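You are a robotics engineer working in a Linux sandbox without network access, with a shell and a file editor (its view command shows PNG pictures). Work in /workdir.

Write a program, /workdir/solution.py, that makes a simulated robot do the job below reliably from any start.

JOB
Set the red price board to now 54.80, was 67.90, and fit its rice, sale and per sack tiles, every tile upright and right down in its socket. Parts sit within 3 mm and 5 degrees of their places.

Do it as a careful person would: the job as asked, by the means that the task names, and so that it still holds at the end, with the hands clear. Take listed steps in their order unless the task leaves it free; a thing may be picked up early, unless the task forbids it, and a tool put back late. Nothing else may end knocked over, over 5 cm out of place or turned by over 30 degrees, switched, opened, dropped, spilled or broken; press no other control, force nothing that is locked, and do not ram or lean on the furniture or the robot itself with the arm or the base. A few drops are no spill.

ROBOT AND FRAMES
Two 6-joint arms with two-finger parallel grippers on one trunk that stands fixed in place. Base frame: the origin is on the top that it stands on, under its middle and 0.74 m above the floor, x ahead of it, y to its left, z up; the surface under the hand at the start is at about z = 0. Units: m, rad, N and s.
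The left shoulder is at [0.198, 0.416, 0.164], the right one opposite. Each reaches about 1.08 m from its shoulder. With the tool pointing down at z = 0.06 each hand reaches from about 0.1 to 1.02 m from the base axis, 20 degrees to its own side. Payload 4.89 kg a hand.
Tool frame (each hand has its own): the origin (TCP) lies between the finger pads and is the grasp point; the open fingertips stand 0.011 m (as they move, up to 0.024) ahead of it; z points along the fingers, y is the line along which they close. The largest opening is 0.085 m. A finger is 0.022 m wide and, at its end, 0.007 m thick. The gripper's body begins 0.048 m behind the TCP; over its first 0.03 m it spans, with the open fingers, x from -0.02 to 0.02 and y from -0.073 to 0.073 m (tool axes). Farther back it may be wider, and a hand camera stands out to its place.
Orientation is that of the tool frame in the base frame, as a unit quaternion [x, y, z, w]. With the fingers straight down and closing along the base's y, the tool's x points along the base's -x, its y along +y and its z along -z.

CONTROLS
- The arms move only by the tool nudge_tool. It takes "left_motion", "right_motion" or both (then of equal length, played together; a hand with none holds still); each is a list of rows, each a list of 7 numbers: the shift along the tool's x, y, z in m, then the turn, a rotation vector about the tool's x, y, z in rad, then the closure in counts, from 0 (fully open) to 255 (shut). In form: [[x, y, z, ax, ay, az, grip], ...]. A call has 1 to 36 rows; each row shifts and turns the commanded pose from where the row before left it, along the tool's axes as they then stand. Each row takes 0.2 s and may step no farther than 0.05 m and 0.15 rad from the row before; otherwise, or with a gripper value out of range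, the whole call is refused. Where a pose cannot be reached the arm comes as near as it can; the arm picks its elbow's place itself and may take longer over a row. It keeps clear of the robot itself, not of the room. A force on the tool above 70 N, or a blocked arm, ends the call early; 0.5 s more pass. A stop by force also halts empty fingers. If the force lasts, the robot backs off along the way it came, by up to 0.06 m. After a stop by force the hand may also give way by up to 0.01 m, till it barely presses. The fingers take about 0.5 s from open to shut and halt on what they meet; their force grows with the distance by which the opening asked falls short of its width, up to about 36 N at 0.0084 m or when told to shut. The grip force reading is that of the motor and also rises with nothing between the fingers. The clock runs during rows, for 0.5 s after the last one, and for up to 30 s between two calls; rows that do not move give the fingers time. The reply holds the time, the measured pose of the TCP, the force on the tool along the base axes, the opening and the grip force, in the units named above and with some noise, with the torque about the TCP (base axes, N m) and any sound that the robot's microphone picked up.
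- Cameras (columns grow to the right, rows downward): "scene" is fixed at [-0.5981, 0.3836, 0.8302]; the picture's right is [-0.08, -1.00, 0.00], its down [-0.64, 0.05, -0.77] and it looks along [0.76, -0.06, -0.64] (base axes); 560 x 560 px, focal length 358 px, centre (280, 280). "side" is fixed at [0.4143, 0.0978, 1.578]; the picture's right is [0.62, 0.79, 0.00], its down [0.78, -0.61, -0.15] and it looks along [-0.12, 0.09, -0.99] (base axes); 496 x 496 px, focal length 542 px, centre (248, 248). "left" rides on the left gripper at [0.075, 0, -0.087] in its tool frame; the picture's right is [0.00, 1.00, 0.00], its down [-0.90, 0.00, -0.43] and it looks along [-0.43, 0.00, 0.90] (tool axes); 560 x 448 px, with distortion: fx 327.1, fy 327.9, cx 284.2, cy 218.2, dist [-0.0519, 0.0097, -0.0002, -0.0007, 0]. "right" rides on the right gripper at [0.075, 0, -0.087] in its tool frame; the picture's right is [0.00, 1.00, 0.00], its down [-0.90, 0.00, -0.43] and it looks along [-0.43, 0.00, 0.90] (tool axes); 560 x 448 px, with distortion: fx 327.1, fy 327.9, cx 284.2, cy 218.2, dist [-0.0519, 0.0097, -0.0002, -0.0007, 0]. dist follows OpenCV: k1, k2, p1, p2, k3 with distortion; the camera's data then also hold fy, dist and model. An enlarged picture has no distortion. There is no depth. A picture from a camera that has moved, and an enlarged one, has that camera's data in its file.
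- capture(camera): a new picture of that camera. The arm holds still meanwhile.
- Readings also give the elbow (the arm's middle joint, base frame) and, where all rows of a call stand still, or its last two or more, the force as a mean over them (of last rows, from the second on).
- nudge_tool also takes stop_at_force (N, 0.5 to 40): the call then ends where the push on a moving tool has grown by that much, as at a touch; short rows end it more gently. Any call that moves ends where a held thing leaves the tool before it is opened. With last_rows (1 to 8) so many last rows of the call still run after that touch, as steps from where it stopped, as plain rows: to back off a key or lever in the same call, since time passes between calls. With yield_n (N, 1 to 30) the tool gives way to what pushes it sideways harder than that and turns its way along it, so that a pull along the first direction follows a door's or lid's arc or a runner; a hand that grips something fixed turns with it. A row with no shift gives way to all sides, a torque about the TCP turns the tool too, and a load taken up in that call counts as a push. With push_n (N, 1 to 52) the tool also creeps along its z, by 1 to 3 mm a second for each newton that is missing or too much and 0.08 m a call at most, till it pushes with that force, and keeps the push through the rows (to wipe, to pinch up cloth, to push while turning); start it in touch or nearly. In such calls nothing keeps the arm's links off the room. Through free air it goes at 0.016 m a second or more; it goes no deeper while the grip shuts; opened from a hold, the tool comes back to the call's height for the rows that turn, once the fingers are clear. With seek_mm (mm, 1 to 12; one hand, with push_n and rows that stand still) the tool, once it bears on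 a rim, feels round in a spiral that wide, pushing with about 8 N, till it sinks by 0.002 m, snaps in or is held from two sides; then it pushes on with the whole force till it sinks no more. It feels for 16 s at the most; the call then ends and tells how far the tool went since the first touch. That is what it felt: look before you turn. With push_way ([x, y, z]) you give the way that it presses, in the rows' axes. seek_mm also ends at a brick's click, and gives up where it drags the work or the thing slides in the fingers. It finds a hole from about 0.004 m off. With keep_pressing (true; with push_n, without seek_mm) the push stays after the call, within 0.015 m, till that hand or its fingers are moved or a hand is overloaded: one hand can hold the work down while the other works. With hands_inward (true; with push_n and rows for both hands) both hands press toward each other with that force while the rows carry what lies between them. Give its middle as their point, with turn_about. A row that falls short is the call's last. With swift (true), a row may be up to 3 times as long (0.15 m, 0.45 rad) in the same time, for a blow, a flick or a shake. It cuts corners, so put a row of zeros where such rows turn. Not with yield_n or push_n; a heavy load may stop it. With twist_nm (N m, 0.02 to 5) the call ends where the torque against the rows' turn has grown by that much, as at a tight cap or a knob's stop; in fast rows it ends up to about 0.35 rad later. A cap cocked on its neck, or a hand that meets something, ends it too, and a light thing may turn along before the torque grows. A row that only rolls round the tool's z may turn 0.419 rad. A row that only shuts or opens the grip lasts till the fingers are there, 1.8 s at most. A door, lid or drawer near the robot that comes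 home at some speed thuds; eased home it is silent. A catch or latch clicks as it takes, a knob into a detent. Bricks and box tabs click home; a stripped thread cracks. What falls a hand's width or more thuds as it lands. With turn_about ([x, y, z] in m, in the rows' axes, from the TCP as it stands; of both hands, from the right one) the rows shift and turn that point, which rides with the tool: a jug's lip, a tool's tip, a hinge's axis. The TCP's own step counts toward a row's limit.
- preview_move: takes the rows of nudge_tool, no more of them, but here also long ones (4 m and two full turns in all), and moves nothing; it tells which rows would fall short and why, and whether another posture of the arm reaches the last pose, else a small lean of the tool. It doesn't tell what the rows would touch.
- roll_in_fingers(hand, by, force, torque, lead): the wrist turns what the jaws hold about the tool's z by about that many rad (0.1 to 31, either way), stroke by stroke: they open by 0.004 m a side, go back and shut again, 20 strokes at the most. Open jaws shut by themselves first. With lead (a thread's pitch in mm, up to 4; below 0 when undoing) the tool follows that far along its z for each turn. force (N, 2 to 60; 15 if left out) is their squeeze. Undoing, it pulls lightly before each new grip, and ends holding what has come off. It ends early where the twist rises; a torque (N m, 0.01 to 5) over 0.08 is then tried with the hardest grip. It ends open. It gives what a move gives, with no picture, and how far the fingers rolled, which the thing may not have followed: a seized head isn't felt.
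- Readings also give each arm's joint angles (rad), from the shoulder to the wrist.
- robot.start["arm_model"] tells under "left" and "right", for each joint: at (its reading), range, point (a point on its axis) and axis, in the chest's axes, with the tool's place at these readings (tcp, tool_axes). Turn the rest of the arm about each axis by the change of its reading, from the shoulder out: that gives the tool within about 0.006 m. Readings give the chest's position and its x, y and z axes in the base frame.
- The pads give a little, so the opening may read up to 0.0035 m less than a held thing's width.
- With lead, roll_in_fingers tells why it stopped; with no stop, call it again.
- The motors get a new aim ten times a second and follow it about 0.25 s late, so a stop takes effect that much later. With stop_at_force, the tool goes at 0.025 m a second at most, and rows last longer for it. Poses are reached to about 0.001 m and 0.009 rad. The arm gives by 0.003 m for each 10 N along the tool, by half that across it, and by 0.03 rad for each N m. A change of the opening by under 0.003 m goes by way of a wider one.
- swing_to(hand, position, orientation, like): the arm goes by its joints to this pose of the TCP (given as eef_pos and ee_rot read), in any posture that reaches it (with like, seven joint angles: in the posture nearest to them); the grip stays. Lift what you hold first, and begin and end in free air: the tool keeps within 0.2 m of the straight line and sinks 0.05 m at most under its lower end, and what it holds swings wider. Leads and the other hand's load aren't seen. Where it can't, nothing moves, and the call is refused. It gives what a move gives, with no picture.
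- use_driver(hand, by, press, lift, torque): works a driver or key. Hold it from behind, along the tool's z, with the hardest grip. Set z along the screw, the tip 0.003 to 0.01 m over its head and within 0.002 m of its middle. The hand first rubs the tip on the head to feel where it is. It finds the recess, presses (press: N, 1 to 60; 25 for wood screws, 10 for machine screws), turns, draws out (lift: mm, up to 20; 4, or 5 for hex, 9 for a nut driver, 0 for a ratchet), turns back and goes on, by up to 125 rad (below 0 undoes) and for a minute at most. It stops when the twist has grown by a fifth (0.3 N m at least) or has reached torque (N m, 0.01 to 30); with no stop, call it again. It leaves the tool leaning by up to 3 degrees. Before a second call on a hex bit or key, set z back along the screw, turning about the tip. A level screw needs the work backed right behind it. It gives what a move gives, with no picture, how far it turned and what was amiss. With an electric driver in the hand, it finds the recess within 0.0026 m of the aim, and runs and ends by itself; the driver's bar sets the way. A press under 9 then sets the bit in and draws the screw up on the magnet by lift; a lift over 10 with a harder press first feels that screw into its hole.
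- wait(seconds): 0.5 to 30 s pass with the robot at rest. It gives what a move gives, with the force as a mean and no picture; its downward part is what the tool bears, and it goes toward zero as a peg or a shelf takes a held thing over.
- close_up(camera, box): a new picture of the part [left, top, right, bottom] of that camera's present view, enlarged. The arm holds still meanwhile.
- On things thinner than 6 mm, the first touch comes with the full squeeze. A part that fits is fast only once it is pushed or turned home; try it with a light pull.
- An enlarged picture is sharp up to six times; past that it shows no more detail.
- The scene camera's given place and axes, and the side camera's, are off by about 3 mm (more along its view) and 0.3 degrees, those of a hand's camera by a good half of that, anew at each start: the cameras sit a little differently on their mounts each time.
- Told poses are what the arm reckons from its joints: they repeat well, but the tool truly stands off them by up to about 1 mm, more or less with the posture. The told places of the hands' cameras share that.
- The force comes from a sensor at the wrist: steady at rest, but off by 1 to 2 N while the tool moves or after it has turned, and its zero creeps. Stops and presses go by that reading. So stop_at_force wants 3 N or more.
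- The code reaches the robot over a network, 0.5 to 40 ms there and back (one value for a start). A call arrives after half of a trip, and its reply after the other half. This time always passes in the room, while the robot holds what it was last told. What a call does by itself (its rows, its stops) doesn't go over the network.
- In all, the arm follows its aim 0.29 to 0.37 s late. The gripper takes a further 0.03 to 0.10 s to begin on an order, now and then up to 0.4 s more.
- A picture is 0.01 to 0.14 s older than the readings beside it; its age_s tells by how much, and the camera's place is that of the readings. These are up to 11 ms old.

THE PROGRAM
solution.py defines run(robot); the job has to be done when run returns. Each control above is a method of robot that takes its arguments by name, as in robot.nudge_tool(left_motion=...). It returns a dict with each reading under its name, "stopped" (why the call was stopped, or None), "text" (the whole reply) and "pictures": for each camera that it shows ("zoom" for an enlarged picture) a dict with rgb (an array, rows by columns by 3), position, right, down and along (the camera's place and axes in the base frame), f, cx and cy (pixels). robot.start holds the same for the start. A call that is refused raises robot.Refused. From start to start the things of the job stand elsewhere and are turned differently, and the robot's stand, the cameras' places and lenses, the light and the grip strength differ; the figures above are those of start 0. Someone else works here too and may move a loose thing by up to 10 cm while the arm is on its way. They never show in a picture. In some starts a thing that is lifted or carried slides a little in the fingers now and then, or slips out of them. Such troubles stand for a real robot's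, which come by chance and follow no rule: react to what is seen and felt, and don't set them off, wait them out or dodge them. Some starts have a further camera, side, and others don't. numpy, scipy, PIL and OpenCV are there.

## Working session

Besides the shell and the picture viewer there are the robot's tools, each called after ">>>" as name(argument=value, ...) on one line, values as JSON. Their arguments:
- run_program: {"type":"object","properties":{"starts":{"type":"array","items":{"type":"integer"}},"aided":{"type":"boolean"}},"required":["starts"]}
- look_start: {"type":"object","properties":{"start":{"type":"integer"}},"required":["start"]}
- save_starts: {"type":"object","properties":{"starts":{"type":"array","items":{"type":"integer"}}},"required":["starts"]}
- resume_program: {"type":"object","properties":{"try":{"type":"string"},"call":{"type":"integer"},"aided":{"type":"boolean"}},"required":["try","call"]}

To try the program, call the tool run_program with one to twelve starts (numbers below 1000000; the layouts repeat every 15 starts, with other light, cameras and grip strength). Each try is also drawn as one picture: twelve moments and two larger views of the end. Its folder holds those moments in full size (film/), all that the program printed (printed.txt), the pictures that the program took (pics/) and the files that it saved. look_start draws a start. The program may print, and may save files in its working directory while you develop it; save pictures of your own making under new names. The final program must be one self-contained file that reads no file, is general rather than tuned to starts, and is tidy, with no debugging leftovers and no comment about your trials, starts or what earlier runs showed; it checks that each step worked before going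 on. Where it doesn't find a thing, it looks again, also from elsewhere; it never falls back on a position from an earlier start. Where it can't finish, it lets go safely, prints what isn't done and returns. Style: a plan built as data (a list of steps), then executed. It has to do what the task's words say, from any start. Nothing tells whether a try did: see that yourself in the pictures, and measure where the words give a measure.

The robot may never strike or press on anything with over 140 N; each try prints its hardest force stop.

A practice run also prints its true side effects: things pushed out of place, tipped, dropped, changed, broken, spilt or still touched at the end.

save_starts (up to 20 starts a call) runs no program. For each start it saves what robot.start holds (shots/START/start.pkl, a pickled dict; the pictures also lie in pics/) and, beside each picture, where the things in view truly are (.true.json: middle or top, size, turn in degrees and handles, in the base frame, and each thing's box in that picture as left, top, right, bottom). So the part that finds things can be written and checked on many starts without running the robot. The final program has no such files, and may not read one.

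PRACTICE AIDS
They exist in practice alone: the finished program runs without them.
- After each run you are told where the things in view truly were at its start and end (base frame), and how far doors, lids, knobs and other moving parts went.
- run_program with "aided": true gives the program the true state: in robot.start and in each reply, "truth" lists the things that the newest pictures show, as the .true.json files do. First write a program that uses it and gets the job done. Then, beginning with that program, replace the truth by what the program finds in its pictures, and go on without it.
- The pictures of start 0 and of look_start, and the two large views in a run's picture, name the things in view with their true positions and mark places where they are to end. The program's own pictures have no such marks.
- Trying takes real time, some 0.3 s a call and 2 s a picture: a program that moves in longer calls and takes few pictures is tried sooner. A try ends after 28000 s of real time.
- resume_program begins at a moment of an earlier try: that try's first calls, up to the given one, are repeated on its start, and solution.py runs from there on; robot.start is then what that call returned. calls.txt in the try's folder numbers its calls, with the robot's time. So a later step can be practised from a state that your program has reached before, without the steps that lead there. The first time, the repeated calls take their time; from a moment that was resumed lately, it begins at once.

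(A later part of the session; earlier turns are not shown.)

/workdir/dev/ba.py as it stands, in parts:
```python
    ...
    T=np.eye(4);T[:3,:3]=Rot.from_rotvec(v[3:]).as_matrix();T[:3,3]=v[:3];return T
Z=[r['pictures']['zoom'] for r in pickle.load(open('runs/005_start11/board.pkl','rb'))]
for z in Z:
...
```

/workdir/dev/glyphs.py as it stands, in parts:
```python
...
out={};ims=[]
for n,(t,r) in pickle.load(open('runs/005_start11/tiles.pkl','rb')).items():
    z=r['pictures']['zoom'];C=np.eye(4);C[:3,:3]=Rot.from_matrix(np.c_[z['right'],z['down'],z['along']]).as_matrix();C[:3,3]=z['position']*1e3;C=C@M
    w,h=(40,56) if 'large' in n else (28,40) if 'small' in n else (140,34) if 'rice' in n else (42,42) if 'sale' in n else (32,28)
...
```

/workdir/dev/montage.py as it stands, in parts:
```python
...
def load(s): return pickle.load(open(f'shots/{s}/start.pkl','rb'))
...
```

```bash
cd /workdir; mkdir -p src; cat > src/1_data.py <<'E'
"""Set the red price board to now 54.80, was 67.90, and fit its rice, sale and per sack tiles.

The left arm does the work, guided by its hand camera. The board slopes towards that arm's foot, so
a tile is gripped with the tool leaning far enough for its socket to be in reach; a tile that cannot
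be gripped like that where it lies is first laid on a free spot. Before a tile goes in, one picture
measures both the tile in the fingers and its socket.

Lengths are in metres and poses are 4 x 4 matrices. The frames of tiles and of the board lie in the
middle of their faces: x to the reader's right, y up the face, z out of it.
"""
from dataclasses import dataclass
from functools import lru_cache
from itertools import islice, product
from typing import Callable

import cv2
import numpy as np
from numpy.linalg import inv, norm
from scipy import ndimage
from scipy.spatial.transform import Rotation, Slerp

MM = 0.001
DEG = np.pi / 180

# ---------------------------------------------------------------------------------------------------
# The job and its parts
# ---------------------------------------------------------------------------------------------------

PRICE_NOW = "54.80"
PRICE_WAS = "67.90"

THICKNESS = 16 * MM
RELIEF = 3 * MM
BOARD_SIZE = np.array([280, 210]) * MM
BOARD_FOOT = np.array([280, 202]) * MM
BOARD_HEIGHT = 58 * MM
BOARD_SLOPE = 20 * DEG
SOCKET_DEPTH = 6.5 * MM
SOCKET_PLAY = 0.7 * MM


@dataclass(frozen=True)
class Kind:
    """A sort of tile: size of its face, colour, the prints it comes with and their finest detail."""
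    name: str
    size: tuple
    colour: str
    marks: tuple
    grain: float
    is_round: bool = False


LARGE = Kind("large", (40 * MM, 56 * MM), "yellow", tuple("0123456789"), 1.4 * MM)
SMALL = Kind("small", (28 * MM, 40 * MM), "white", tuple("0123456789"), 1.0 * MM)
LONG = Kind("long", (140 * MM, 34 * MM), "green", ("rice",), 2.0 * MM)
ROUND = Kind("round", (42 * MM, 42 * MM), "orange", ("sale",), 0.7 * MM, is_round=True)
BLUE = Kind("blue", (32 * MM, 28 * MM), "blue", ("per sack",), 0.8 * MM)
KINDS = (LARGE, SMALL, LONG, ROUND, BLUE)


@dataclass(frozen=True)
class Tile:
    kind: Kind
    mark: str

    def __str__(self):
        return f"{self.kind.name} '{self.mark}' tile"


def price_row(kind, price, columns, height):
    return {Tile(kind, digit): (x, height) for digit, x in zip(price.replace(".", ""), columns)}


# Middle of each tile's socket on the board (mm), in the order of the job.
SOCKETS = {
    **price_row(LARGE, PRICE_NOW, (-70, -14, 52, 108), 0),
    **price_row(SMALL, PRICE_WAS, (-76, -32, 22, 66), -72),
    Tile(LONG, "rice"): (-55, 73),
    Tile(ROUND, "sale"): (95, 73),
    Tile(BLUE, "per sack"): (111, -72),
}

# Colours as they look once the picture is balanced on the table's.
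PALETTE = (
    ("table", (78, 95, 85)), ("white", (136, 138, 140)), ("yellow", (135, 114, 32)),
    ("orange", (123, 68, 30)), ("blue", (29, 48, 90)), ("green", (28, 59, 38)),
    ("red", (110, 30, 33)), ("red", (120, 62, 66)), ("wood", (112, 88, 60)), ("wall", (98, 98, 84)),
)


def arc(x, y, rx, ry, begin=0, end=360):
    return [(x + rx * np.cos(a), y + ry * np.sin(a)) for a in np.linspace(begin, end, 25) * DEG]


# Strokes of the digits on a large tile (mm). Every digit is underlined.
STROKE_WIDTH = 4.3
UNDERLINE = [(-14, -21.2), (14, -21.2), (14, -24), (-14, -24)]
STROKES = {
    "0": [arc(0, 9, 11.2, 11.2, 0, 180) + arc(0, -2, 11.2, 11.2, 180, 360) + [(11.2, 9)]],
    "1": [[(-7, 12.8), (1.6, 20), (1.6, -13)]],
    "2": [arc(0, 10.5, 10.5, 9.5, 167, -35) + [(-11.2, -13), (11.3, -13)]],
    "3": [arc(-0.6, 12.4, 9.8, 7.8, 158, -90) + arc(-0.6, -4.3, 11.3, 9, 90, -155)],
    "4": [[(5, -13.3), (5, 20.3), (-11.3, -3.9), (11.2, -3.9)]],
    "5": [[(9, 20.3), (-8, 20.3), (-8.8, 5.3)] + arc(-0.2, -2.4, 11.1, 11, 138, -150)],
    "6": [arc(5, -2, 16.3, 22.3, 90, 180), arc(-0.2, -2.7, 11.1, 10.6)],
    "7": [[(-11.3, 19.8), (11.3, 19.8), (-4, -13.2)]],
    "8": [arc(0, 12.3, 9.1, 7.9), arc(0, -4.4, 11.1, 8.9)],
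    "9": [arc(-5.2, 9, 16.3, 22.2, 270, 360), arc(0, 9.4, 11.1, 10.3)],
}

# Lettering of the other tiles, centred on the face: size of a dot (mm) and the dots.
E
python3 - <<'E'
import re
t=open('dev/prints.txt').read()
d={m[0]:m[1].strip().split('\n') for m in re.findall(r'(\w+)_PRINT = """(.*?)"""',t,re.S)}
s='LETTERING = {\n'
for k,n,c in (('rice','RICE',1.4),('sale','SALE',0.5),('per sack','SACK',1.0)):
    s+=f'    "{k}": ({c}, """\n'+'\n'.join('        '+r for r in d[n])+'\n    """),\n'
open('src/1_data.py','a').write(s+'}\n')
E
cat > src/2_geom.py <<'E'


# ---------------------------------------------------------------------------------------------------
# Geometry
# ---------------------------------------------------------------------------------------------------

def frame(axes, origin):
    pose = np.eye(4)
    pose[:3, :3], pose[:3, 3] = axes, origin
    return pose


def shift(x=0.0, y=0.0, z=0.0):
    return frame(np.eye(3), (x, y, z))


def turn(x=0.0, y=0.0, z=0.0):
    return frame(cv2.Rodrigues(np.array([x, y, z], float))[0], (0, 0, 0))


def moved_by(step):
    """The pose that a shift and a rotation vector, six numbers in all, lead to."""
    return shift(*step[:3]) @ turn(*step[3:])


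def step_between(here, there):
    """Shift and rotation vector from one pose to another, along the axes of the first."""
    change = inv(here) @ there
    return np.r_[change[:3, 3], Rotation.from_matrix(change[:3, :3]).as_rotvec()]


def is_near(here, there, distance, angle):
    step = step_between(here, there)
    return norm(step[:3]) <= distance and norm(step[3:]) <= angle


def place(pose, points):
    """Points given in the frame of a pose, in the frame that the pose is given in."""
    return np.asarray(points) @ pose[:3, :3].T + pose[:3, 3]


def lattice(xs, ys, zs):
    return np.array(list(product(xs, ys, zs)), float)


def dot(a, b):
    return np.sum(a * b, axis=-1)


def wrapped(angle):
    return (angle + np.pi) % (2 * np.pi) - np.pi


def outline(size, is_round=False, spacing=2 * MM):
    """Points round a rectangle or a circle in the plane z = 0, and their outward normals."""
    half = np.array(size) / 2
    if is_round:
        angles = np.arange(0, 2 * np.pi, spacing / half[0])
        normals = np.c_[np.cos(angles), np.sin(angles), 0 * angles]
        return normals * half[0], normals
    points, normals = [], []
    for across, side in product((0, 1), (-1, 1)):
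        reach = half[1 - across] - 2 * MM
        for along in np.linspace(-reach, reach, int(2 * reach / spacing) + 2):
            normals.append(side * np.eye(3)[across])
            points.append(normals[-1] * half[across] + along * np.eye(3)[1 - across])
    return np.array(points), np.array(normals)


def segment_distance(a, b, c, d):
    """Shortest distance between the segments a-b and c-d."""
    u, v, w = b - a, d - c, a - c
    uu, uv, vv, uw, vw = dot(u, u) + 1e-12, dot(u, v), dot(v, v) + 1e-12, dot(u, w), dot(v, w)
    s = np.clip((uv * vw - vv * uw) / (uu * vv - uv * uv + 1e-15), 0, 1)
    t = np.clip((uv * s + vw) / vv, 0, 1)
    s = np.clip((uv * t - uw) / uu, 0, 1)
    return norm(w + s[..., None] * u - t[..., None] * v, axis=-1)


def box_distance(points, size):
    """Signed distance from a box that is centred on the origin."""
    beyond = np.abs(points) - np.asarray(size) / 2
    return norm(np.maximum(beyond, 0), axis=-1) + np.minimum(beyond.max(axis=-1), 0)


def resampled(poses, step, angle, eased=False):
    """The path through some poses in even steps of at most this length and angle, ends included."""
    poses = np.asarray(poses)
    rotations = Rotation.from_matrix(poses[:, :3, :3])
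    lengths = norm(np.diff(poses[:, :3, 3], axis=0), axis=1)
    angles = (rotations[:-1].inv() * rotations[1:]).magnitude()
    marks = np.r_[0, np.cumsum(np.maximum(lengths / step, angles / angle) + 1e-6)]
    strides = np.ones(int(np.ceil(marks[-1])))
    if eased:
        strides = np.r_[0.3, 0.6, strides[1:], 0.6, 0.3]
    at = np.minimum(np.r_[0, np.cumsum(strides)] / strides.sum(), 1) * marks[-1]
    path = np.tile(np.eye(4), (len(at), 1, 1))
    path[:, :3, :3] = Slerp(marks, rotations)(at).as_matrix()
    for axis in range(3):
        path[:, axis, 3] = np.interp(at, marks, poses[:, axis, 3])
    return path


def board_at(x, y, yaw):
    return shift(x, y, BOARD_HEIGHT) @ turn(z=yaw) @ turn(x=BOARD_SLOPE)


def seat_of(tile, board):
    """The pose of a tile that is right down in its socket."""
    x, y = SOCKETS[tile]
    return board @ shift(x * MM, y * MM, THICKNESS - SOCKET_DEPTH)
E
cat > src/3_vision.py <<'E'


# ---------------------------------------------------------------------------------------------------
# Seeing
# ---------------------------------------------------------------------------------------------------

class View:
    """A picture with its camera. `mount` is how the camera sits off the place that is told."""

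    def __init__(self, picture, mount, balance):
        axes = np.column_stack([picture["right"], picture["down"], picture["along"]])
        self.told = frame(Rotation.from_matrix(axes).as_matrix(), picture["position"])
        self.pose = self.told @ mount
        self.focal = np.array([picture["f"], picture.get("fy", picture["f"])])
        self.centre = np.array([picture["cx"], picture["cy"]]) - 0.5
        self.radial = np.asarray(picture.get("dist", (0, 0)))[:2]
        self.rgb = np.float32(np.asarray(picture["rgb"]) * balance)

    def project(self, points):
        local = place(inv(self.pose), points)
        flat = np.clip(local[..., :2] / np.maximum(local[..., 2:], 1e-6), -2, 2)
        square = dot(flat, flat)[..., None]
        return flat * (1 + square * (self.radial[0] + square * self.radial[1])) * self.focal + self.centre

    def sample(self, points, blur=0.0):
        """The colours at some points; NaN outside the picture."""
        image = cv2.GaussianBlur(self.rgb, (0, 0), blur) if blur > 0.3 else self.rgb
        pixels = np.float32(self.project(points))
        colours = cv2.remap(image, pixels.reshape(len(pixels), -1, 2), None, cv2.INTER_LINEAR,
                            borderValue=(np.nan,) * 3)
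        return colours.reshape(*pixels.shape[:-1], 3)

    def pixel_size(self, point):
        return norm(point - self.pose[:3, 3]) / self.focal[0]

    def flattened(self, plane, shape, cell):
        """The plane round a pose as seen from straight above, in (rows, columns) square cells."""
        rows, columns = np.indices(shape)
        points = place(plane, cell_points(rows, columns, shape, cell))
        return self.sample(points, blur=min(4.0, 0.4 * cell / self.pixel_size(plane[:3, 3])))

    def span(self, plane, limit=0.55):
        """Lower and upper corner of the part of a plane that the picture shows, in its frame."""
        camera = inv(plane) @ self.pose
        height, width = self.rgb.shape[:2]
        rays = (lattice((0, width), (0, height), (1,)) - [*self.centre, 0]) / [*self.focal, 1]
        rays = rays @ camera[:3, :3].T
        away = np.clip(rays[:, :2] * camera[2, 3] / np.maximum(-rays[:, 2:], 1e-3), -limit, limit)
        return camera[:2, 3] + away.min(axis=0), camera[:2, 3] + away.max(axis=0)


def cell_points(rows, columns, shape, cell):
    x, y = (columns - (shape[1] - 1) / 2) * cell, ((shape[0] - 1) / 2 - rows) * cell
    return np.stack([x, y, 0 * x], axis=-1)


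def hue_of(rgb):
    logs = np.log(np.asarray(rgb, np.float32) + 6)
    return logs - logs.mean(axis=-1, keepdims=True)


def colour_names(rgb):
    """The palette's name for each colour, with 'dark' for grey things and '' for what isn't seen."""
    hues, swatches = hue_of(np.nan_to_num(rgb)), hue_of([colour for _, colour in PALETTE])
    nearest = np.argmin(dot(swatches, swatches) - 2 * hues @ swatches.T, axis=-1)
    names = np.array([name for name, _ in PALETTE])[nearest]
    names[(names == "white") & (rgb[..., 1] < 62) | (rgb.max(axis=-1) < 22)] = "dark"
    names[np.isnan(rgb[..., 1])] = ""
    return names


@lru_cache(maxsize=None)
def face_picture(tile, cell):
    """A tile's print as bright (above 0) or dark (below 0) marks, and a mask of its face."""
    fine = 0.1
    width, height = (round(side / MM / fine) for side in tile.kind.size)
    ink, face = np.zeros((height, width), np.float32), np.ones((height, width), np.float32)
    if tile.mark in LETTERING:
        pitch, drawing = LETTERING[tile.mark]
        dots = np.float32([[".+#".index(sign) / 2 for sign in line] for line in drawing.split()])
        dots = cv2.resize(dots, None, fx=pitch / fine, fy=pitch / fine)
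        top, left = (height - dots.shape[0]) // 2, (width - dots.shape[1]) // 2
        ink[top:top + dots.shape[0], left:left + dots.shape[1]] = dots
    else:
        def pixels(points):
            return np.int32((np.array(points) * [MM, -MM] / LARGE.size + 0.5) * [width, height])
        thickness = round(STROKE_WIDTH * MM / LARGE.size[0] * width)
        cv2.polylines(ink, [pixels(stroke) for stroke in STROKES[tile.mark]], False, -1, thickness)
        cv2.fillPoly(ink, [pixels(UNDERLINE)], -1)
    if tile.kind.is_round:
        face = cv2.circle(0 * face, (width // 2, height // 2), width // 2, 1, -1)
    size = tuple(round(side / cell) for side in tile.kind.size)
    return tuple(cv2.resize(image, size, interpolation=cv2.INTER_AREA) for image in (ink, face))


@lru_cache(maxsize=None)
def print_bank(kind):
    """Angles, normalised prints (mark, angle, cell), masks (angle, cell) and the side of a patch."""
    side = 2 * int((kind.size[0] if kind.is_round else np.hypot(*kind.size)) / kind.grain / 2) + 1
    angles = np.arange(0, 360, 4 if kind == LONG else 6)

    def turned(image, angle):
        middle = (np.array(image.shape[::-1]) - 1) / 2
        warp = cv2.getRotationMatrix2D(tuple(middle), float(angle), 1)
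        warp[:, 2] += side // 2 - middle
        return cv2.GaussianBlur(cv2.warpAffine(image, warp, (side, side)), (0, 0), 1.2,
                                borderType=cv2.BORDER_CONSTANT).ravel()

    faces = [face_picture(Tile(kind, mark), kind.grain) for mark in kind.marks]
    masks = np.float32([turned(faces[0][1], angle) > 0.93 for angle in angles])
    prints = np.float32([[turned(ink, angle) for angle in angles] for ink, _ in faces])
    prints = (prints - (dot(prints, masks) / masks.sum(axis=1))[..., None]) * masks
    return angles * DEG, prints / norm(prints, axis=-1, keepdims=True), masks, side


@dataclass
class Sighting:
    tile: Tile
    pose: np.ndarray
    match: float


def print_candidates(view, kind, plane, low, high, least=0.55):
    """Places in a part of a plane that look like faces of this kind, each with its best readings."""
    angles, prints, masks, side = print_bank(kind)
    plane = plane @ shift(*(low + high) / 2)
    shape = tuple(np.maximum(np.int32((high - low)[::-1] / (2 * kind.grain)), 1))
    own = np.float32(colour_names(view.flattened(plane, shape, 2 * kind.grain)) == kind.colour)
    blobs, _ = ndimage.label(ndimage.uniform_filter(own, int(0.45 * min(kind.size) / kind.grain)) > 0.3)
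    found = []
    for number, box in enumerate(ndimage.find_objects(blobs), 1):
        rows, columns = np.nonzero(blobs[box] == number)
        if len(rows) > 6000:
            continue
        middle = [(part.start + part.stop - 1) / 2 for part in box]
        local = plane @ shift(*cell_points(*np.array(middle), shape, 2 * kind.grain))
        extent = tuple(2 * (part.stop - part.start - 1) + side for part in box)
        grey = cv2.GaussianBlur(np.nan_to_num(view.flattened(local, extent, kind.grain)[..., 1]), (0, 0), 1)
        patches = np.lib.stride_tricks.sliding_window_view(grey, (side, side))[2 * rows, 2 * columns]
        patches = patches.reshape(len(rows), -1)
        spread = patches ** 2 @ masks.T - (patches @ masks.T) ** 2 / masks.sum(axis=1)
        scores = (patches @ prints.reshape(-1, side * side).T).reshape(len(rows), -1, len(angles))
        scores /= np.sqrt(np.maximum(spread, 0) + 4 * masks.sum(axis=1))[:, None]
        points = cell_points(2 * rows + side // 2, 2 * columns + side // 2, extent, kind.grain)
        best = scores.max(axis=(1, 2))
        while best.max() > least:
            near = (norm(points - points[best.argmax()], axis=1) < 0.8 * min(kind.size)) & (best > 0)
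            rivals, readings = scores[near], []
            while len(readings) < 3 and rivals.max() > best.max() - 0.2:
                at, mark, angle = np.unravel_index(rivals.argmax(), rivals.shape)
                pose = local @ shift(*points[near][at]) @ turn(z=angles[angle])
                readings.append(Sighting(Tile(kind, kind.marks[mark]), pose, rivals.max()))
                rivals[:, mark, np.abs(wrapped(angles - angles[angle])) < 30 * DEG] = -1
            found.append(readings)
            best[near] = -1
    return found


def aligned_print(view, tile, pose):
    """Slide and turn a tile's print in its plane until it lies best on the picture."""
    cell, border = tile.kind.grain / 2, 12
    ink = face_picture(tile, cell)[0]
    rim = np.int32(np.array(ink.shape) * (0.27, 0.13)) if tile.kind.is_round else (3, 3)
    ink = ink[rim[0]:-rim[0], rim[1]:-rim[1]].copy()
    grey = view.flattened(pose, tuple(np.array(ink.shape) + 2 * border), cell)[..., 1]
    try:
        match, warp = cv2.findTransformECC(
            ink, np.nan_to_num(grey), np.float32([[1, 0, border], [0, 1, border]]), cv2.MOTION_EUCLIDEAN,
            (cv2.TERM_CRITERIA_COUNT | cv2.TERM_CRITERIA_EPS, 40, 1e-5), None, 5)
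    except cv2.error:
        return Sighting(tile, pose, 0.0)
    middle = (np.array(ink.shape[::-1]) - 1) / 2
    right, down = (warp @ [*middle, 1] - middle - border) * cell
    return Sighting(tile, pose @ shift(right, -down) @ turn(z=np.arctan2(warp[0, 1], warp[0, 0])), match)


def read_tiles(view, kind, plane, reach=None, least=0.8):
    """The tiles of a kind whose faces lie in a plane, all over the picture or round its origin."""
    low, high = view.span(plane) if reach is None else (np.full(2, -reach), np.full(2, reach))
    best = [max((aligned_print(view, one.tile, one.pose) for one in readings), key=lambda one: one.match)
            for readings in print_candidates(view, kind, plane, low, high)]
    return sorted((one for one in best if one.match >= least), key=lambda one: -one.match)


@dataclass
class Edges:
    """Edges found in a picture: rays in the camera's frame, with the model's points and normals."""
    rays: np.ndarray
    points: np.ndarray
    normals: np.ndarray

    def misses(self, camera):
        """How far each ray passes outside its edge, with the camera's pose in the model's frame."""
        rays = self.rays @ camera[:3, :3].T
        return dot(camera[:3, 3] - rays * camera[2, 3] / rays[:, 2:] - self.points, self.normals)


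def find_edges(view, pose, points, normals, reach, signal):
    """Search along each normal for the first clear rise of `signal`, a function of the colours."""
    pixel = view.pixel_size(pose[:3, 3])
    step, margin = max(pixel / 3, reach / 25), 8
    across = np.arange(-int(reach / step) - margin, int(reach / step) + margin + 1) * step
    lines = points[:, None] + normals[:, None] * across[:, None]
    beside = np.cross(normals, [0, 0, 1])[:, None, None] * np.linspace(-MM, MM, 5)[:, None]
    colours = view.sample(place(pose, lines[:, :, None] + beside)).mean(axis=2)
    seen = np.isfinite(colours).all(axis=(1, 2))
    rise = ndimage.gaussian_filter1d(signal(np.nan_to_num(colours)), 2.5, axis=1, order=1)
    before, here, after = (rise[:, margin + k:k - margin] for k in (-1, 0, 1))
    peaks = (here > before) & (here >= after) & (here > np.maximum(0.45 * here.max(axis=1), 0.4)[:, None])
    kept = np.nonzero(seen & peaks.any(axis=1))[0]
    at = kept, peaks[kept].argmax(axis=1)
    between = 0.5 * (after[at] - before[at]) / (2 * here[at] - before[at] - after[at])
    hits = points[kept] + normals[kept] * (across[at[1] + margin] + between * step)[:, None]
    return Edges(place(inv(view.pose) @ pose, hits), points[kept], normals[kept])


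def robust_fit(misses, guess, doubt, tolerance):
    """The numbers that bring most `misses` within the tolerance; each is 0 give or take its doubt."""
    scaled = guess / doubt
    for _ in range(5):
        now = misses(scaled * doubt)
        slopes = np.column_stack([(misses((scaled + nudge) * doubt) - now) / 1e-3
                                  for nudge in 1e-3 * np.eye(len(doubt))])
        weighted = slopes.T / (tolerance ** 2 + now ** 2) / 4
        scaled = scaled - np.linalg.solve(weighted @ slopes + np.eye(len(doubt)), weighted @ now + scaled)
    return scaled * doubt


def fit_tile(view, tile, pose, doubt):
    """A tile's pose from the outline of its face, and the share of that outline that was found."""
    points, normals = outline(tile.kind.size, tile.kind.is_round)
    change = np.zeros(6)
    for reach in (3.0 * MM, 1.6 * MM, 0.8 * MM):
        now = pose @ moved_by(change)
        inside = view.sample(place(now, points - 1.5 * MM * normals), blur=1.0)
        inside = inside[colour_names(inside) == tile.kind.colour]
        if len(inside) < 10:
            return pose, 0.0
        body = np.median(inside, axis=0)
        edges = find_edges(view, now, points, normals, reach, lambda rgb: norm(rgb - body, axis=-1))

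        def misses(step):
            return edges.misses(inv(pose @ moved_by(step)) @ view.pose)

        change = robust_fit(misses, change, doubt, reach / 6)
    fitted = pose @ moved_by(change)
    if tile.kind.is_round:
        fitted = fitted @ turn(z=step_between(fitted, aligned_print(view, tile, fitted).pose)[5])
    return fitted, np.sum(np.abs(misses(change)) < 0.35 * MM) / len(points)


def socket_outline(tile):
    points, normals = outline(np.array(tile.kind.size) + 2 * SOCKET_PLAY, tile.kind.is_round)
    return points + np.array([*SOCKETS[tile], 0]) * MM, normals


def board_edges(view, board, empty, reach):
    """The rims of the empty sockets and the border of the board; the normals point onto its face."""
    border, outward = outline(BOARD_SIZE, spacing=4 * MM)
    points, normals = (np.vstack(part) for part in zip((border, -outward), *map(socket_outline, empty)))
    is_border = (np.arange(len(points)) < len(border))[:, None]

    def signal(rgb):
        is_red = (rgb[..., 0] > 1.25 * rgb[..., 1]) & (rgb[..., 2] + 6 > 0.7 * rgb[..., 1])
        in_sight = is_red[:, -1:] & (is_border | (is_red.mean(axis=1, keepdims=True) > 0.9))
        return in_sight * np.where(is_border, rgb[..., 0] - rgb[..., 1], rgb[..., 0])

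    return find_edges(view, board, points, normals, reach, signal)


def fit_socket(view, board, empty, tile):
    """The board's pose as one picture shows it, and the share of a socket's rim that was found."""
    doubt = np.array([3 * MM, 3 * MM, 0.6 * MM, 0.15 * DEG, 0.15 * DEG, 1 * DEG])
    level = board @ turn(x=-BOARD_SLOPE)
    change = np.zeros(6)

    def board_after(step):
        return level @ moved_by(step) @ turn(x=BOARD_SLOPE)

    for reach in (4 * MM, 2 * MM, 1 * MM):
        edges = board_edges(view, board_after(change), empty, reach)

        def misses(step):
            return edges.misses(inv(board_after(step)) @ view.pose)

        change = robust_fit(misses, change, doubt, reach / 6)
    rim = box_distance(edges.points[:, :2] - np.array(SOCKETS[tile]) * MM, tile.kind.size) < 2 * MM
    found = np.sum(rim & (np.abs(misses(change)) < 0.4 * MM))
    return board_after(change), found / len(socket_outline(tile)[0])


def spot_board(views):
    """Rough place (x, y, yaw) of the board from the red in some pictures, or None."""
    plane, shape, cell = shift(0.3, 0.4, BOARD_HEIGHT), (240, 200), 6 * MM
    names = np.array([colour_names(view.flattened(plane, shape, cell)) for view in views])
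    share = (names == "red").sum(axis=0) / (np.isin(names, ("red", "table")).sum(axis=0) + 0.5)
    is_table = np.float32((names == "table").any(axis=0))
    likeness = ndimage.uniform_filter(share, 40) * ndimage.uniform_filter(is_table, 80)
    if likeness.max() < 0.1:
        return None
    x, y, _ = place(plane, cell_points(*np.unravel_index(likeness.argmax(), shape), shape, cell))
    border, outward = outline(BOARD_SIZE, spacing=25 * MM)
    probes = np.vstack([border + outward * away * MM for away in (-20, -8, -3, 3, 8, 20)])
    signs = np.repeat([1, 1, 1, -1, -1, -1], len(border))
    votes = [np.float32(part == "red") - np.float32(part == "table")
             for part in (colour_names(view.rgb) for view in views)]
    best = np.array([x, y, 0])
    for step, yaws in ((12 * MM, np.arange(0, 360, 8)), (4 * MM, np.arange(-9, 10, 3)),
                       (1.5 * MM, np.arange(-3, 4))):
        trials = best + lattice(np.arange(-3, 4) * step, np.arange(-3, 4) * step, yaws * DEG)
        points = np.array([place(board_at(*trial), probes) for trial in trials])
        score = sum(cv2.remap(vote, np.float32(view.project(points)), None, cv2.INTER_LINEAR) @ signs
                    for view, vote in zip(views, votes))
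        best = trials[score.argmax()]
    return best


def fit_board_and_mount(views, rough, empty):
    """The board's pose and the camera's mount that suit pictures from several sides, and how well."""
    doubt = np.array([20 * MM, 20 * MM, 5 * DEG, 2 * MM, 2 * MM, 3 * MM, 0.3 * DEG, 0.3 * DEG, 0.3 * DEG])
    values = np.zeros(9)

    def poses(numbers):
        return board_at(*(rough + numbers[:3])), moved_by(numbers[3:])

    for reach in np.array([9, 7, 4, 2.5, 1.5]) * MM:
        board, mount = poses(values)
        for view in views:
            view.pose = view.told @ mount
        found = [board_edges(view, board, empty, reach) for view in views]

        def misses(numbers):
            board, mount = poses(numbers)
            return np.concatenate([edges.misses(inv(board) @ view.told @ mount)
                                   for view, edges in zip(views, found)])

        values = robust_fit(misses, values, doubt, reach / 4)
    expected = len(outline(BOARD_SIZE, spacing=4 * MM)[0]) + sum(len(socket_outline(t)[0]) for t in empty)
    return *poses(values), np.sum(np.abs(misses(values)) < 0.8 * MM) / (expected * len(views))
E
cat > dev/tv1.py <<'E'
import pickle,time,glob
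exec(''.join(open(f).read() for f in sorted(glob.glob('src/[123]_*.py'))))
np.set_printoptions(linewidth=200,suppress=True,precision=2)
I=np.eye(4);one=np.ones(3)
V=[View(r['pictures']['zoom'],I,one) for r in pickle.load(open('runs/005_start11/board.pkl','rb'))]
t=time.time();rough=spot_board(V[:6]);print(rough*[1e3,1e3,1/DEG],time.time()-t)
t=time.time();B,M,q=fit_board_and_mount([V[i] for i in (0,3,7,9)],rough,list(SOCKETS));print(B[:3,3]*1e3,step_between(I,M)*1e3,q,time.time()-t)
for i,k in ((8,4),(9,6),(10,10),(11,9),(12,1),(13,8)):
    V[i].pose=V[i].told@M;t=time.time();b,q=fit_socket(V[i],B,list(SOCKETS),list(SOCKETS)[k]);b2,q2=fit_socket(V[i],B,[list(SOCKETS)[k]],list(SOCKETS)[k])
    print(step_between(B,b)*1e3,q,step_between(seat_of(list(SOCKETS)[k],b),seat_of(list(SOCKETS)[k],b2))*1e3,time.time()-t)
for n,(tr,r) in pickle.load(open('runs/005_start11/tiles.pkl','rb')).items():
    v=View(r['pictures']['zoom'],M,one);t=time.time()
    for k in KINDS:
        for s in read_tiles(v,k,shift(z=THICKNESS),least=.6):
            p,q=fit_tile(v,s.tile,s.pose,np.array([3*MM,3*MM,3*MM,5*DEG,5*DEG,3*DEG]))
            print(n,s.tile,round(s.match,2),round(q,2),step_between(shift(*tr['centre'][:2],.016)@turn(z=tr['yaw']*DEG),p)*np.repeat([1e3,1/DEG],3),round(time.time()-t,2))
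E
python3 dev/tv1.py
```

```text
[291.5 399.5 270. ] 0.734668493270874
[291.55 400.16  58.  ] [ 0.49  1.67  1.13  2.97  1.63 -2.18] 0.829950289975145 1.3090379238128662
[-0.07  0.36  0.    1.34  0.12  0.51] 0.7205882352941176 [-0.13 -0.06 -0.17 -1.82 -0.   -0.27] 0.26104736328125
[ 0.05  0.21  0.34  2.13  0.64 -0.35] 0.9852941176470589 [ 0.2  -0.7  -0.83 -0.37 -0.29  0.28] 0.2770881652832031
[ 0.   -0.07  0.19  2.35 -0.41 -0.34] 0.9333333333333333 [ 0.16 -0.26 -0.36 -1.15  0.63 -0.09] 0.2477123737335205
[ 0.09 -0.06  0.48  0.16 -0.23  0.04] 1.0 [-0.01 -0.01  0.08  0.94 -0.05 -0.89] 0.23380827903747559
[ 0.22 -0.28  0.27 -0.25  0.07  0.43] 0.71875 [-0.19  0.07 -0.05 -1.94 -0.07  0.28] 0.24407219886779785
[ 0.33 -0.16  0.19 -0.56  0.51  0.31] 0.896551724137931 [ 0.18  0.07  0.53  0.42 -0.7   0.06] 0.24373221397399902
large three tile large '3' tile 0.99 1.0 [-0.52  1.02  0.6  -0.14  0.59  0.16] 0.11
large six tile large '6' tile 0.98 1.0 [-0.24  1.2   0.74 -0.2   0.69  0.13] 0.06
large zero tile large '0' tile 1.0 1.0 [-0.31 -1.86 -0.17 -0.4   0.12  0.36] 0.06
large five tile large '5' tile 0.99 1.0 [ 0.11  1.12  0.02  0.32 -0.34  0.51] 0.06
large eight tile large '8' tile 0.99 1.0 [-1.01 -0.14 -0.59  0.37  3.13  0.39] 0.06
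large four tile large '4' tile 0.99 1.0 [-0.57  0.86  0.58 -0.04  0.21 -0.3 ] 0.05
rice name tile long 'rice' tile 0.99 0.97 [-0.18  1.54 -0.08 -4.4  -0.92 -0.48] 0.09
round sale tile round 'sale' tile 1.0 1.0 [ 1.68  0.08  0.94 -0.21 -0.2   0.17] 0.08
small six tile small '6' tile 0.98 1.0 [-0.58  1.22  0.4   0.6  -0.04  0.41] 0.05
small one tile small '1' tile 1.0 1.0 [-0.15  1.24  0.41  0.21 -0.14  0.17] 0.06
per sack tile blue 'per sack' tile 0.98 0.95 [ 1.    1.3   0.18  0.08 -0.34  0.08] 0.06
small zero tile small '0' tile 0.99 1.0 [-1.44  0.    0.08  0.73  0.04 -0.24] 0.05
small two tile small '2' tile 1.0 1.0 [ 0.62  1.16  0.53  0.07 -0.88  0.12] 0.04
small seven tile small '7' tile 1.0 1.0 [ 0.01 -0.93  0.43 -0.05  0.41 -0.04] 0.06
small nine tile small '9' tile 0.98 1.0 [-1.04  0.39  0.3   0.18  0.19 -0.09] 0.07
```

```bash
cd /workdir && ls . src dev runs && cat src/1_data.py src/2_geom.py
```

```text
.:
dev
pics
runs
shots
solution.py
src
start0
view

dev:
__pycache__
ba.py
e1.py
e2.py
e3.py
e4.py
e5.py
explib.py
fitcol.py
fitcol2.py
glyphs.py
kin.py
mont.py
montage.py
prints.txt
tri.py
tv1.py

runs:
002_start10
003_start10
004_start10
004_start3
005_start11
006_start11
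007_start2

src:
1_data.py
2_geom.py
3_vision.py
"""Set the red price board to now 54.80, was 67.90, and fit its rice, sale and per sack tiles.

The left arm does the work, guided by its hand camera. The board slopes towards that arm's foot, so
a tile is gripped with the tool leaning far enough for its socket to be in reach; a tile that cannot
be gripped like that where it lies is first laid on a free spot. Before a tile goes in, one picture
measures both the tile in the fingers and its socket.

Lengths are in metres and poses are 4 x 4 matrices. The frames of tiles and of the board lie in the
middle of their faces: x to the reader's right, y up the face, z out of it.
"""
from dataclasses import dataclass
from functools import lru_cache
from itertools import islice, product
from typing import Callable

import cv2
import numpy as np
from numpy.linalg import inv, norm
from scipy import ndimage
from scipy.spatial.transform import Rotation, Slerp

MM = 0.001
DEG = np.pi / 180

# ---------------------------------------------------------------------------------------------------
# The job and its parts
# ---------------------------------------------------------------------------------------------------

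PRICE_NOW = "54.80"
PRICE_WAS = "67.90"

THICKNESS = 16 * MM
RELIEF = 3 * MM
BOARD_SIZE = np.array([280, 210]) * MM
BOARD_FOOT = np.array([280, 202]) * MM
BOARD_HEIGHT = 58 * MM
BOARD_SLOPE = 20 * DEG
SOCKET_DEPTH = 6.5 * MM
SOCKET_PLAY = 0.7 * MM


@dataclass(frozen=True)
class Kind:
    """A sort of tile: size of its face, colour, the prints it comes with and their finest detail."""
    name: str
    size: tuple
    colour: str
    marks: tuple
    grain: float
    is_round: bool = False


LARGE = Kind("large", (40 * MM, 56 * MM), "yellow", tuple("0123456789"), 1.4 * MM)
SMALL = Kind("small", (28 * MM, 40 * MM), "white", tuple("0123456789"), 1.0 * MM)
LONG = Kind("long", (140 * MM, 34 * MM), "green", ("rice",), 2.0 * MM)
ROUND = Kind("round", (42 * MM, 42 * MM), "orange", ("sale",), 0.7 * MM, is_round=True)
BLUE = Kind("blue", (32 * MM, 28 * MM), "blue", ("per sack",), 0.8 * MM)
KINDS = (LARGE, SMALL, LONG, ROUND, BLUE)


@dataclass(frozen=True)
class Tile:
    kind: Kind
    mark: str

    def __str__(self):
        return f"{self.kind.name} '{self.mark}' tile"


def price_row(kind, price, columns, height):
    return {Tile(kind, digit): (x, height) for digit, x in zip(price.replace(".", ""), columns)}


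# Middle of each tile's socket on the board (mm), in the order of the job.
SOCKETS = {
    **price_row(LARGE, PRICE_NOW, (-70, -14, 52, 108), 0),
    **price_row(SMALL, PRICE_WAS, (-76, -32, 22, 66), -72),
    Tile(LONG, "rice"): (-55, 73),
    Tile(ROUND, "sale"): (95, 73),
    Tile(BLUE, "per sack"): (111, -72),
}

# Colours as they look once the picture is balanced on the table's.
PALETTE = (
    ("table", (78, 95, 85)), ("white", (136, 138, 140)), ("yellow", (135, 114, 32)),
    ("orange", (123, 68, 30)), ("blue", (29, 48, 90)), ("green", (28, 59, 38)),
    ("red", (110, 30, 33)), ("red", (120, 62, 66)), ("wood", (112, 88, 60)), ("wall", (98, 98, 84)),
)


def arc(x, y, rx, ry, begin=0, end=360):
    return [(x + rx * np.cos(a), y + ry * np.sin(a)) for a in np.linspace(begin, end, 25) * DEG]


# Strokes of the digits on a large tile (mm). Every digit is underlined.
STROKE_WIDTH = 4.3
UNDERLINE = [(-14, -21.2), (14, -21.2), (14, -24), (-14, -24)]
STROKES = {
    "0": [arc(0, 9, 11.2, 11.2, 0, 180) + arc(0, -2, 11.2, 11.2, 180, 360) + [(11.2, 9)]],
    "1": [[(-7, 12.8), (1.6, 20), (1.6, -13)]],
    "2": [arc(0, 10.5, 10.5, 9.5, 167, -35) + [(-11.2, -13), (11.3, -13)]],
    "3": [arc(-0.6, 12.4, 9.8, 7.8, 158, -90) + arc(-0.6, -4.3, 11.3, 9, 90, -155)],
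    "4": [[(5, -13.3), (5, 20.3), (-11.3, -3.9), (11.2, -3.9)]],
    "5": [[(9, 20.3), (-8, 20.3), (-8.8, 5.3)] + arc(-0.2, -2.4, 11.1, 11, 138, -150)],
    "6": [arc(5, -2, 16.3, 22.3, 90, 180), arc(-0.2, -2.7, 11.1, 10.6)],
    "7": [[(-11.3, 19.8), (11.3, 19.8), (-4, -13.2)]],
    "8": [arc(0, 12.3, 9.1, 7.9), arc(0, -4.4, 11.1, 8.9)],
    "9": [arc(-5.2, 9, 16.3, 22.2, 270, 360), arc(0, 9.4, 11.1, 10.3)],
}

# Lettering of the other tiles, centred on the face: size of a dot (mm) and the dots.
LETTERING = {
    "rice": (1.4, """
        ........................................................................................
        ......+#+.............#+................................................................
        ......+#+.........++..#+..+.............................................................
        ......+#+.........##..#+.+#+..........+####.##.+###+.####.....##.+###....+#+............
        ......+#+.........+#+.#+.##...........+####+##+#####+####...+###+#####...+#+.++.+++++...
        .+++++##+++++......##+#++#+...........+#++#+##+##+##+##.....+###+#++##...+#++#++#####...
        .+###########+.....++.#+.+............+#++#+##+##.##+##......+##+#++##...+#+##++#++##...
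        .+++++###++++...++++++##+++++.........+####+##+##..++####....+##+#++##...+####.+#++##...
        ......+##.......#############+........+####.##+##...+####....+##+#++##...+###+.+#++##...
        ......###.......++++#####++++.........+#++#+##+##.##+##......+##+#++##...+####.+#++##...
        .....+###+..........######............+#++#+##+##.##+##......+##+#++##...+#+##++##+##...
        .....##.##.........##+##+#+...........+#++#+##+##+##+##++....+##+##+##...+#++#+.#####...
        ....+#+.+#+.......##+.##.##+..........+#++#+##++####+####....+##.####+...+#++##.+++##...
        ...+##...##......+#+..##..##+.........++++++++..+++..++++.....++..+++.....++.+++#+##+...
        ..+##+...+##+...+##...##...##+.................................................+####....
        .+##+.....+##+...#....##....#+..........................................................
        .##+.......+##........#+................................................................
        ..+.........++..........................................................................
    """),
    "sale": (0.5, """
        .....++++...............................................
        ..+#######+......+#########....#####+.......###########.
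        .+#########+.....##########....#####+.......###########.
        .###########+....##########....#####+.......###########.
        +############....##########....#####+.......###########.
        +############....##########....#####+.......###########.
        #####+.+#####+..+##########+...#####+.......######+++++.
        #####+..#####+..+####+#####+...#####+.......#####+......
        ######..#####+..+####++####+...#####+.......#####+......
        +#####+.........+####++####+...#####+.......#####+......
        +######+........+####++####+...#####+.......#####+......
        .#######+.......+####++####+...#####+.......#####++++++.
        .+#######+......#####++#####...#####+.......###########.
        ..+#######+.....#####++#####...#####+.......###########.
        ...+#######+....#####.+#####...#####+.......###########.
        ....+#######+...#####..#####...#####+.......###########.
        .....+#######..+#####..#####...#####+.......##########+.
        ......+######+.+#####..#####+..#####+.......#####+......
        #####+.+#####+.+#####..#####+..#####+.......#####+......
        #####+..#####+.+#####++#####+..#####+.......#####+......
        #####+..#####+.+############+..#####+.......#####+......
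        #####+..#####+.+############+..#####+.......#####+......
        #####+..#####+.#############+..#####+.......#####+......
        ######++#####+.##############..#####+.......######++++++
        +############..#####+..+#####..###########..###########+
        .###########+..#####...+#####..###########..###########+
        .+##########+.+#####....#####..###########..###########+
        ..+########+..+#####....#####..###########..###########+
        ....++##++....++++++....+++++..+++++++++++..+++#+######+
        ........................................................
    """),
    "per sack": (1.0, """
        ..................
        ...+##++##+###+...
        ...+#+#+#+.#+#+...
        ...+++#+#+.#+#+...
        ...+##++##+###+...
        ...+#+.+#..#+#+...
        ...++..+#..#+#+...
        ...++..+##+#+#+...
        ...++..++++++++...
        ..................
        ..................
        ..................
        ..+...............
        .###.+##.+##++#+#.
        +#+#++##.##+#+##+.
        .##..#+#+#++#+##+.
        .+##.#+#+#+..+##+.
        .++#+#+#+#++#+##+.
        +#+#+###+#++#+#+#.
        .###+#+#++##++#+#.
        ..++.+.++.++.++.+.
        ..................
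    """),
}


# ---------------------------------------------------------------------------------------------------
# Geometry
# ---------------------------------------------------------------------------------------------------

def frame(axes, origin):
    pose = np.eye(4)
    pose[:3, :3], pose[:3, 3] = axes, origin
    return pose


def shift(x=0.0, y=0.0, z=0.0):
    return frame(np.eye(3), (x, y, z))


def turn(x=0.0, y=0.0, z=0.0):
    return frame(cv2.Rodrigues(np.array([x, y, z], float))[0], (0, 0, 0))


def moved_by(step):
    """The pose that a shift and a rotation vector, six numbers in all, lead to."""
    return shift(*step[:3]) @ turn(*step[3:])


def step_between(here, there):
    """Shift and rotation vector from one pose to another, along the axes of the first."""
    change = inv(here) @ there
    return np.r_[change[:3, 3], Rotation.from_matrix(change[:3, :3]).as_rotvec()]


def is_near(here, there, distance, angle):
    step = step_between(here, there)
    return norm(step[:3]) <= distance and norm(step[3:]) <= angle


def place(pose, points):
    """Points given in the frame of a pose, in the frame that the pose is given in."""
    return np.asarray(points) @ pose[:3, :3].T + pose[:3, 3]


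def lattice(xs, ys, zs):
    return np.array(list(product(xs, ys, zs)), float)


def dot(a, b):
    return np.sum(a * b, axis=-1)


def wrapped(angle):
    return (angle + np.pi) % (2 * np.pi) - np.pi


def outline(size, is_round=False, spacing=2 * MM):
    """Points round a rectangle or a circle in the plane z = 0, and their outward normals."""
    half = np.array(size) / 2
    if is_round:
        angles = np.arange(0, 2 * np.pi, spacing / half[0])
        normals = np.c_[np.cos(angles), np.sin(angles), 0 * angles]
        return normals * half[0], normals
    points, normals = [], []
    for across, side in product((0, 1), (-1, 1)):
        reach = half[1 - across] - 2 * MM
        for along in np.linspace(-reach, reach, int(2 * reach / spacing) + 2):
            normals.append(side * np.eye(3)[across])
            points.append(normals[-1] * half[across] + along * np.eye(3)[1 - across])
    return np.array(points), np.array(normals)


def segment_distance(a, b, c, d):
    """Shortest distance between the segments a-b and c-d."""
    u, v, w = b - a, d - c, a - c
    uu, uv, vv, uw, vw = dot(u, u) + 1e-12, dot(u, v), dot(v, v) + 1e-12, dot(u, w), dot(v, w)
    s = np.clip((uv * vw - vv * uw) / (uu * vv - uv * uv + 1e-15), 0, 1)
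    t = np.clip((uv * s + vw) / vv, 0, 1)
    s = np.clip((uv * t - uw) / uu, 0, 1)
    return norm(w + s[..., None] * u - t[..., None] * v, axis=-1)


def box_distance(points, size):
    """Signed distance from a box that is centred on the origin."""
    beyond = np.abs(points) - np.asarray(size) / 2
    return norm(np.maximum(beyond, 0), axis=-1) + np.minimum(beyond.max(axis=-1), 0)


def resampled(poses, step, angle, eased=False):
    """The path through some poses in even steps of at most this length and angle, ends included."""
    poses = np.asarray(poses)
    rotations = Rotation.from_matrix(poses[:, :3, :3])
    lengths = norm(np.diff(poses[:, :3, 3], axis=0), axis=1)
    angles = (rotations[:-1].inv() * rotations[1:]).magnitude()
    marks = np.r_[0, np.cumsum(np.maximum(lengths / step, angles / angle) + 1e-6)]
    strides = np.ones(int(np.ceil(marks[-1])))
    if eased:
        strides = np.r_[0.3, 0.6, strides[1:], 0.6, 0.3]
    at = np.minimum(np.r_[0, np.cumsum(strides)] / strides.sum(), 1) * marks[-1]
    path = np.tile(np.eye(4), (len(at), 1, 1))
    path[:, :3, :3] = Slerp(marks, rotations)(at).as_matrix()
    for axis in range(3):
        path[:, axis, 3] = np.interp(at, marks, poses[:, axis, 3])
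    return path


def board_at(x, y, yaw):
    return shift(x, y, BOARD_HEIGHT) @ turn(z=yaw) @ turn(x=BOARD_SLOPE)


def seat_of(tile, board):
    """The pose of a tile that is right down in its socket."""
    x, y = SOCKETS[tile]
    return board @ shift(x * MM, y * MM, THICKNESS - SOCKET_DEPTH)
```

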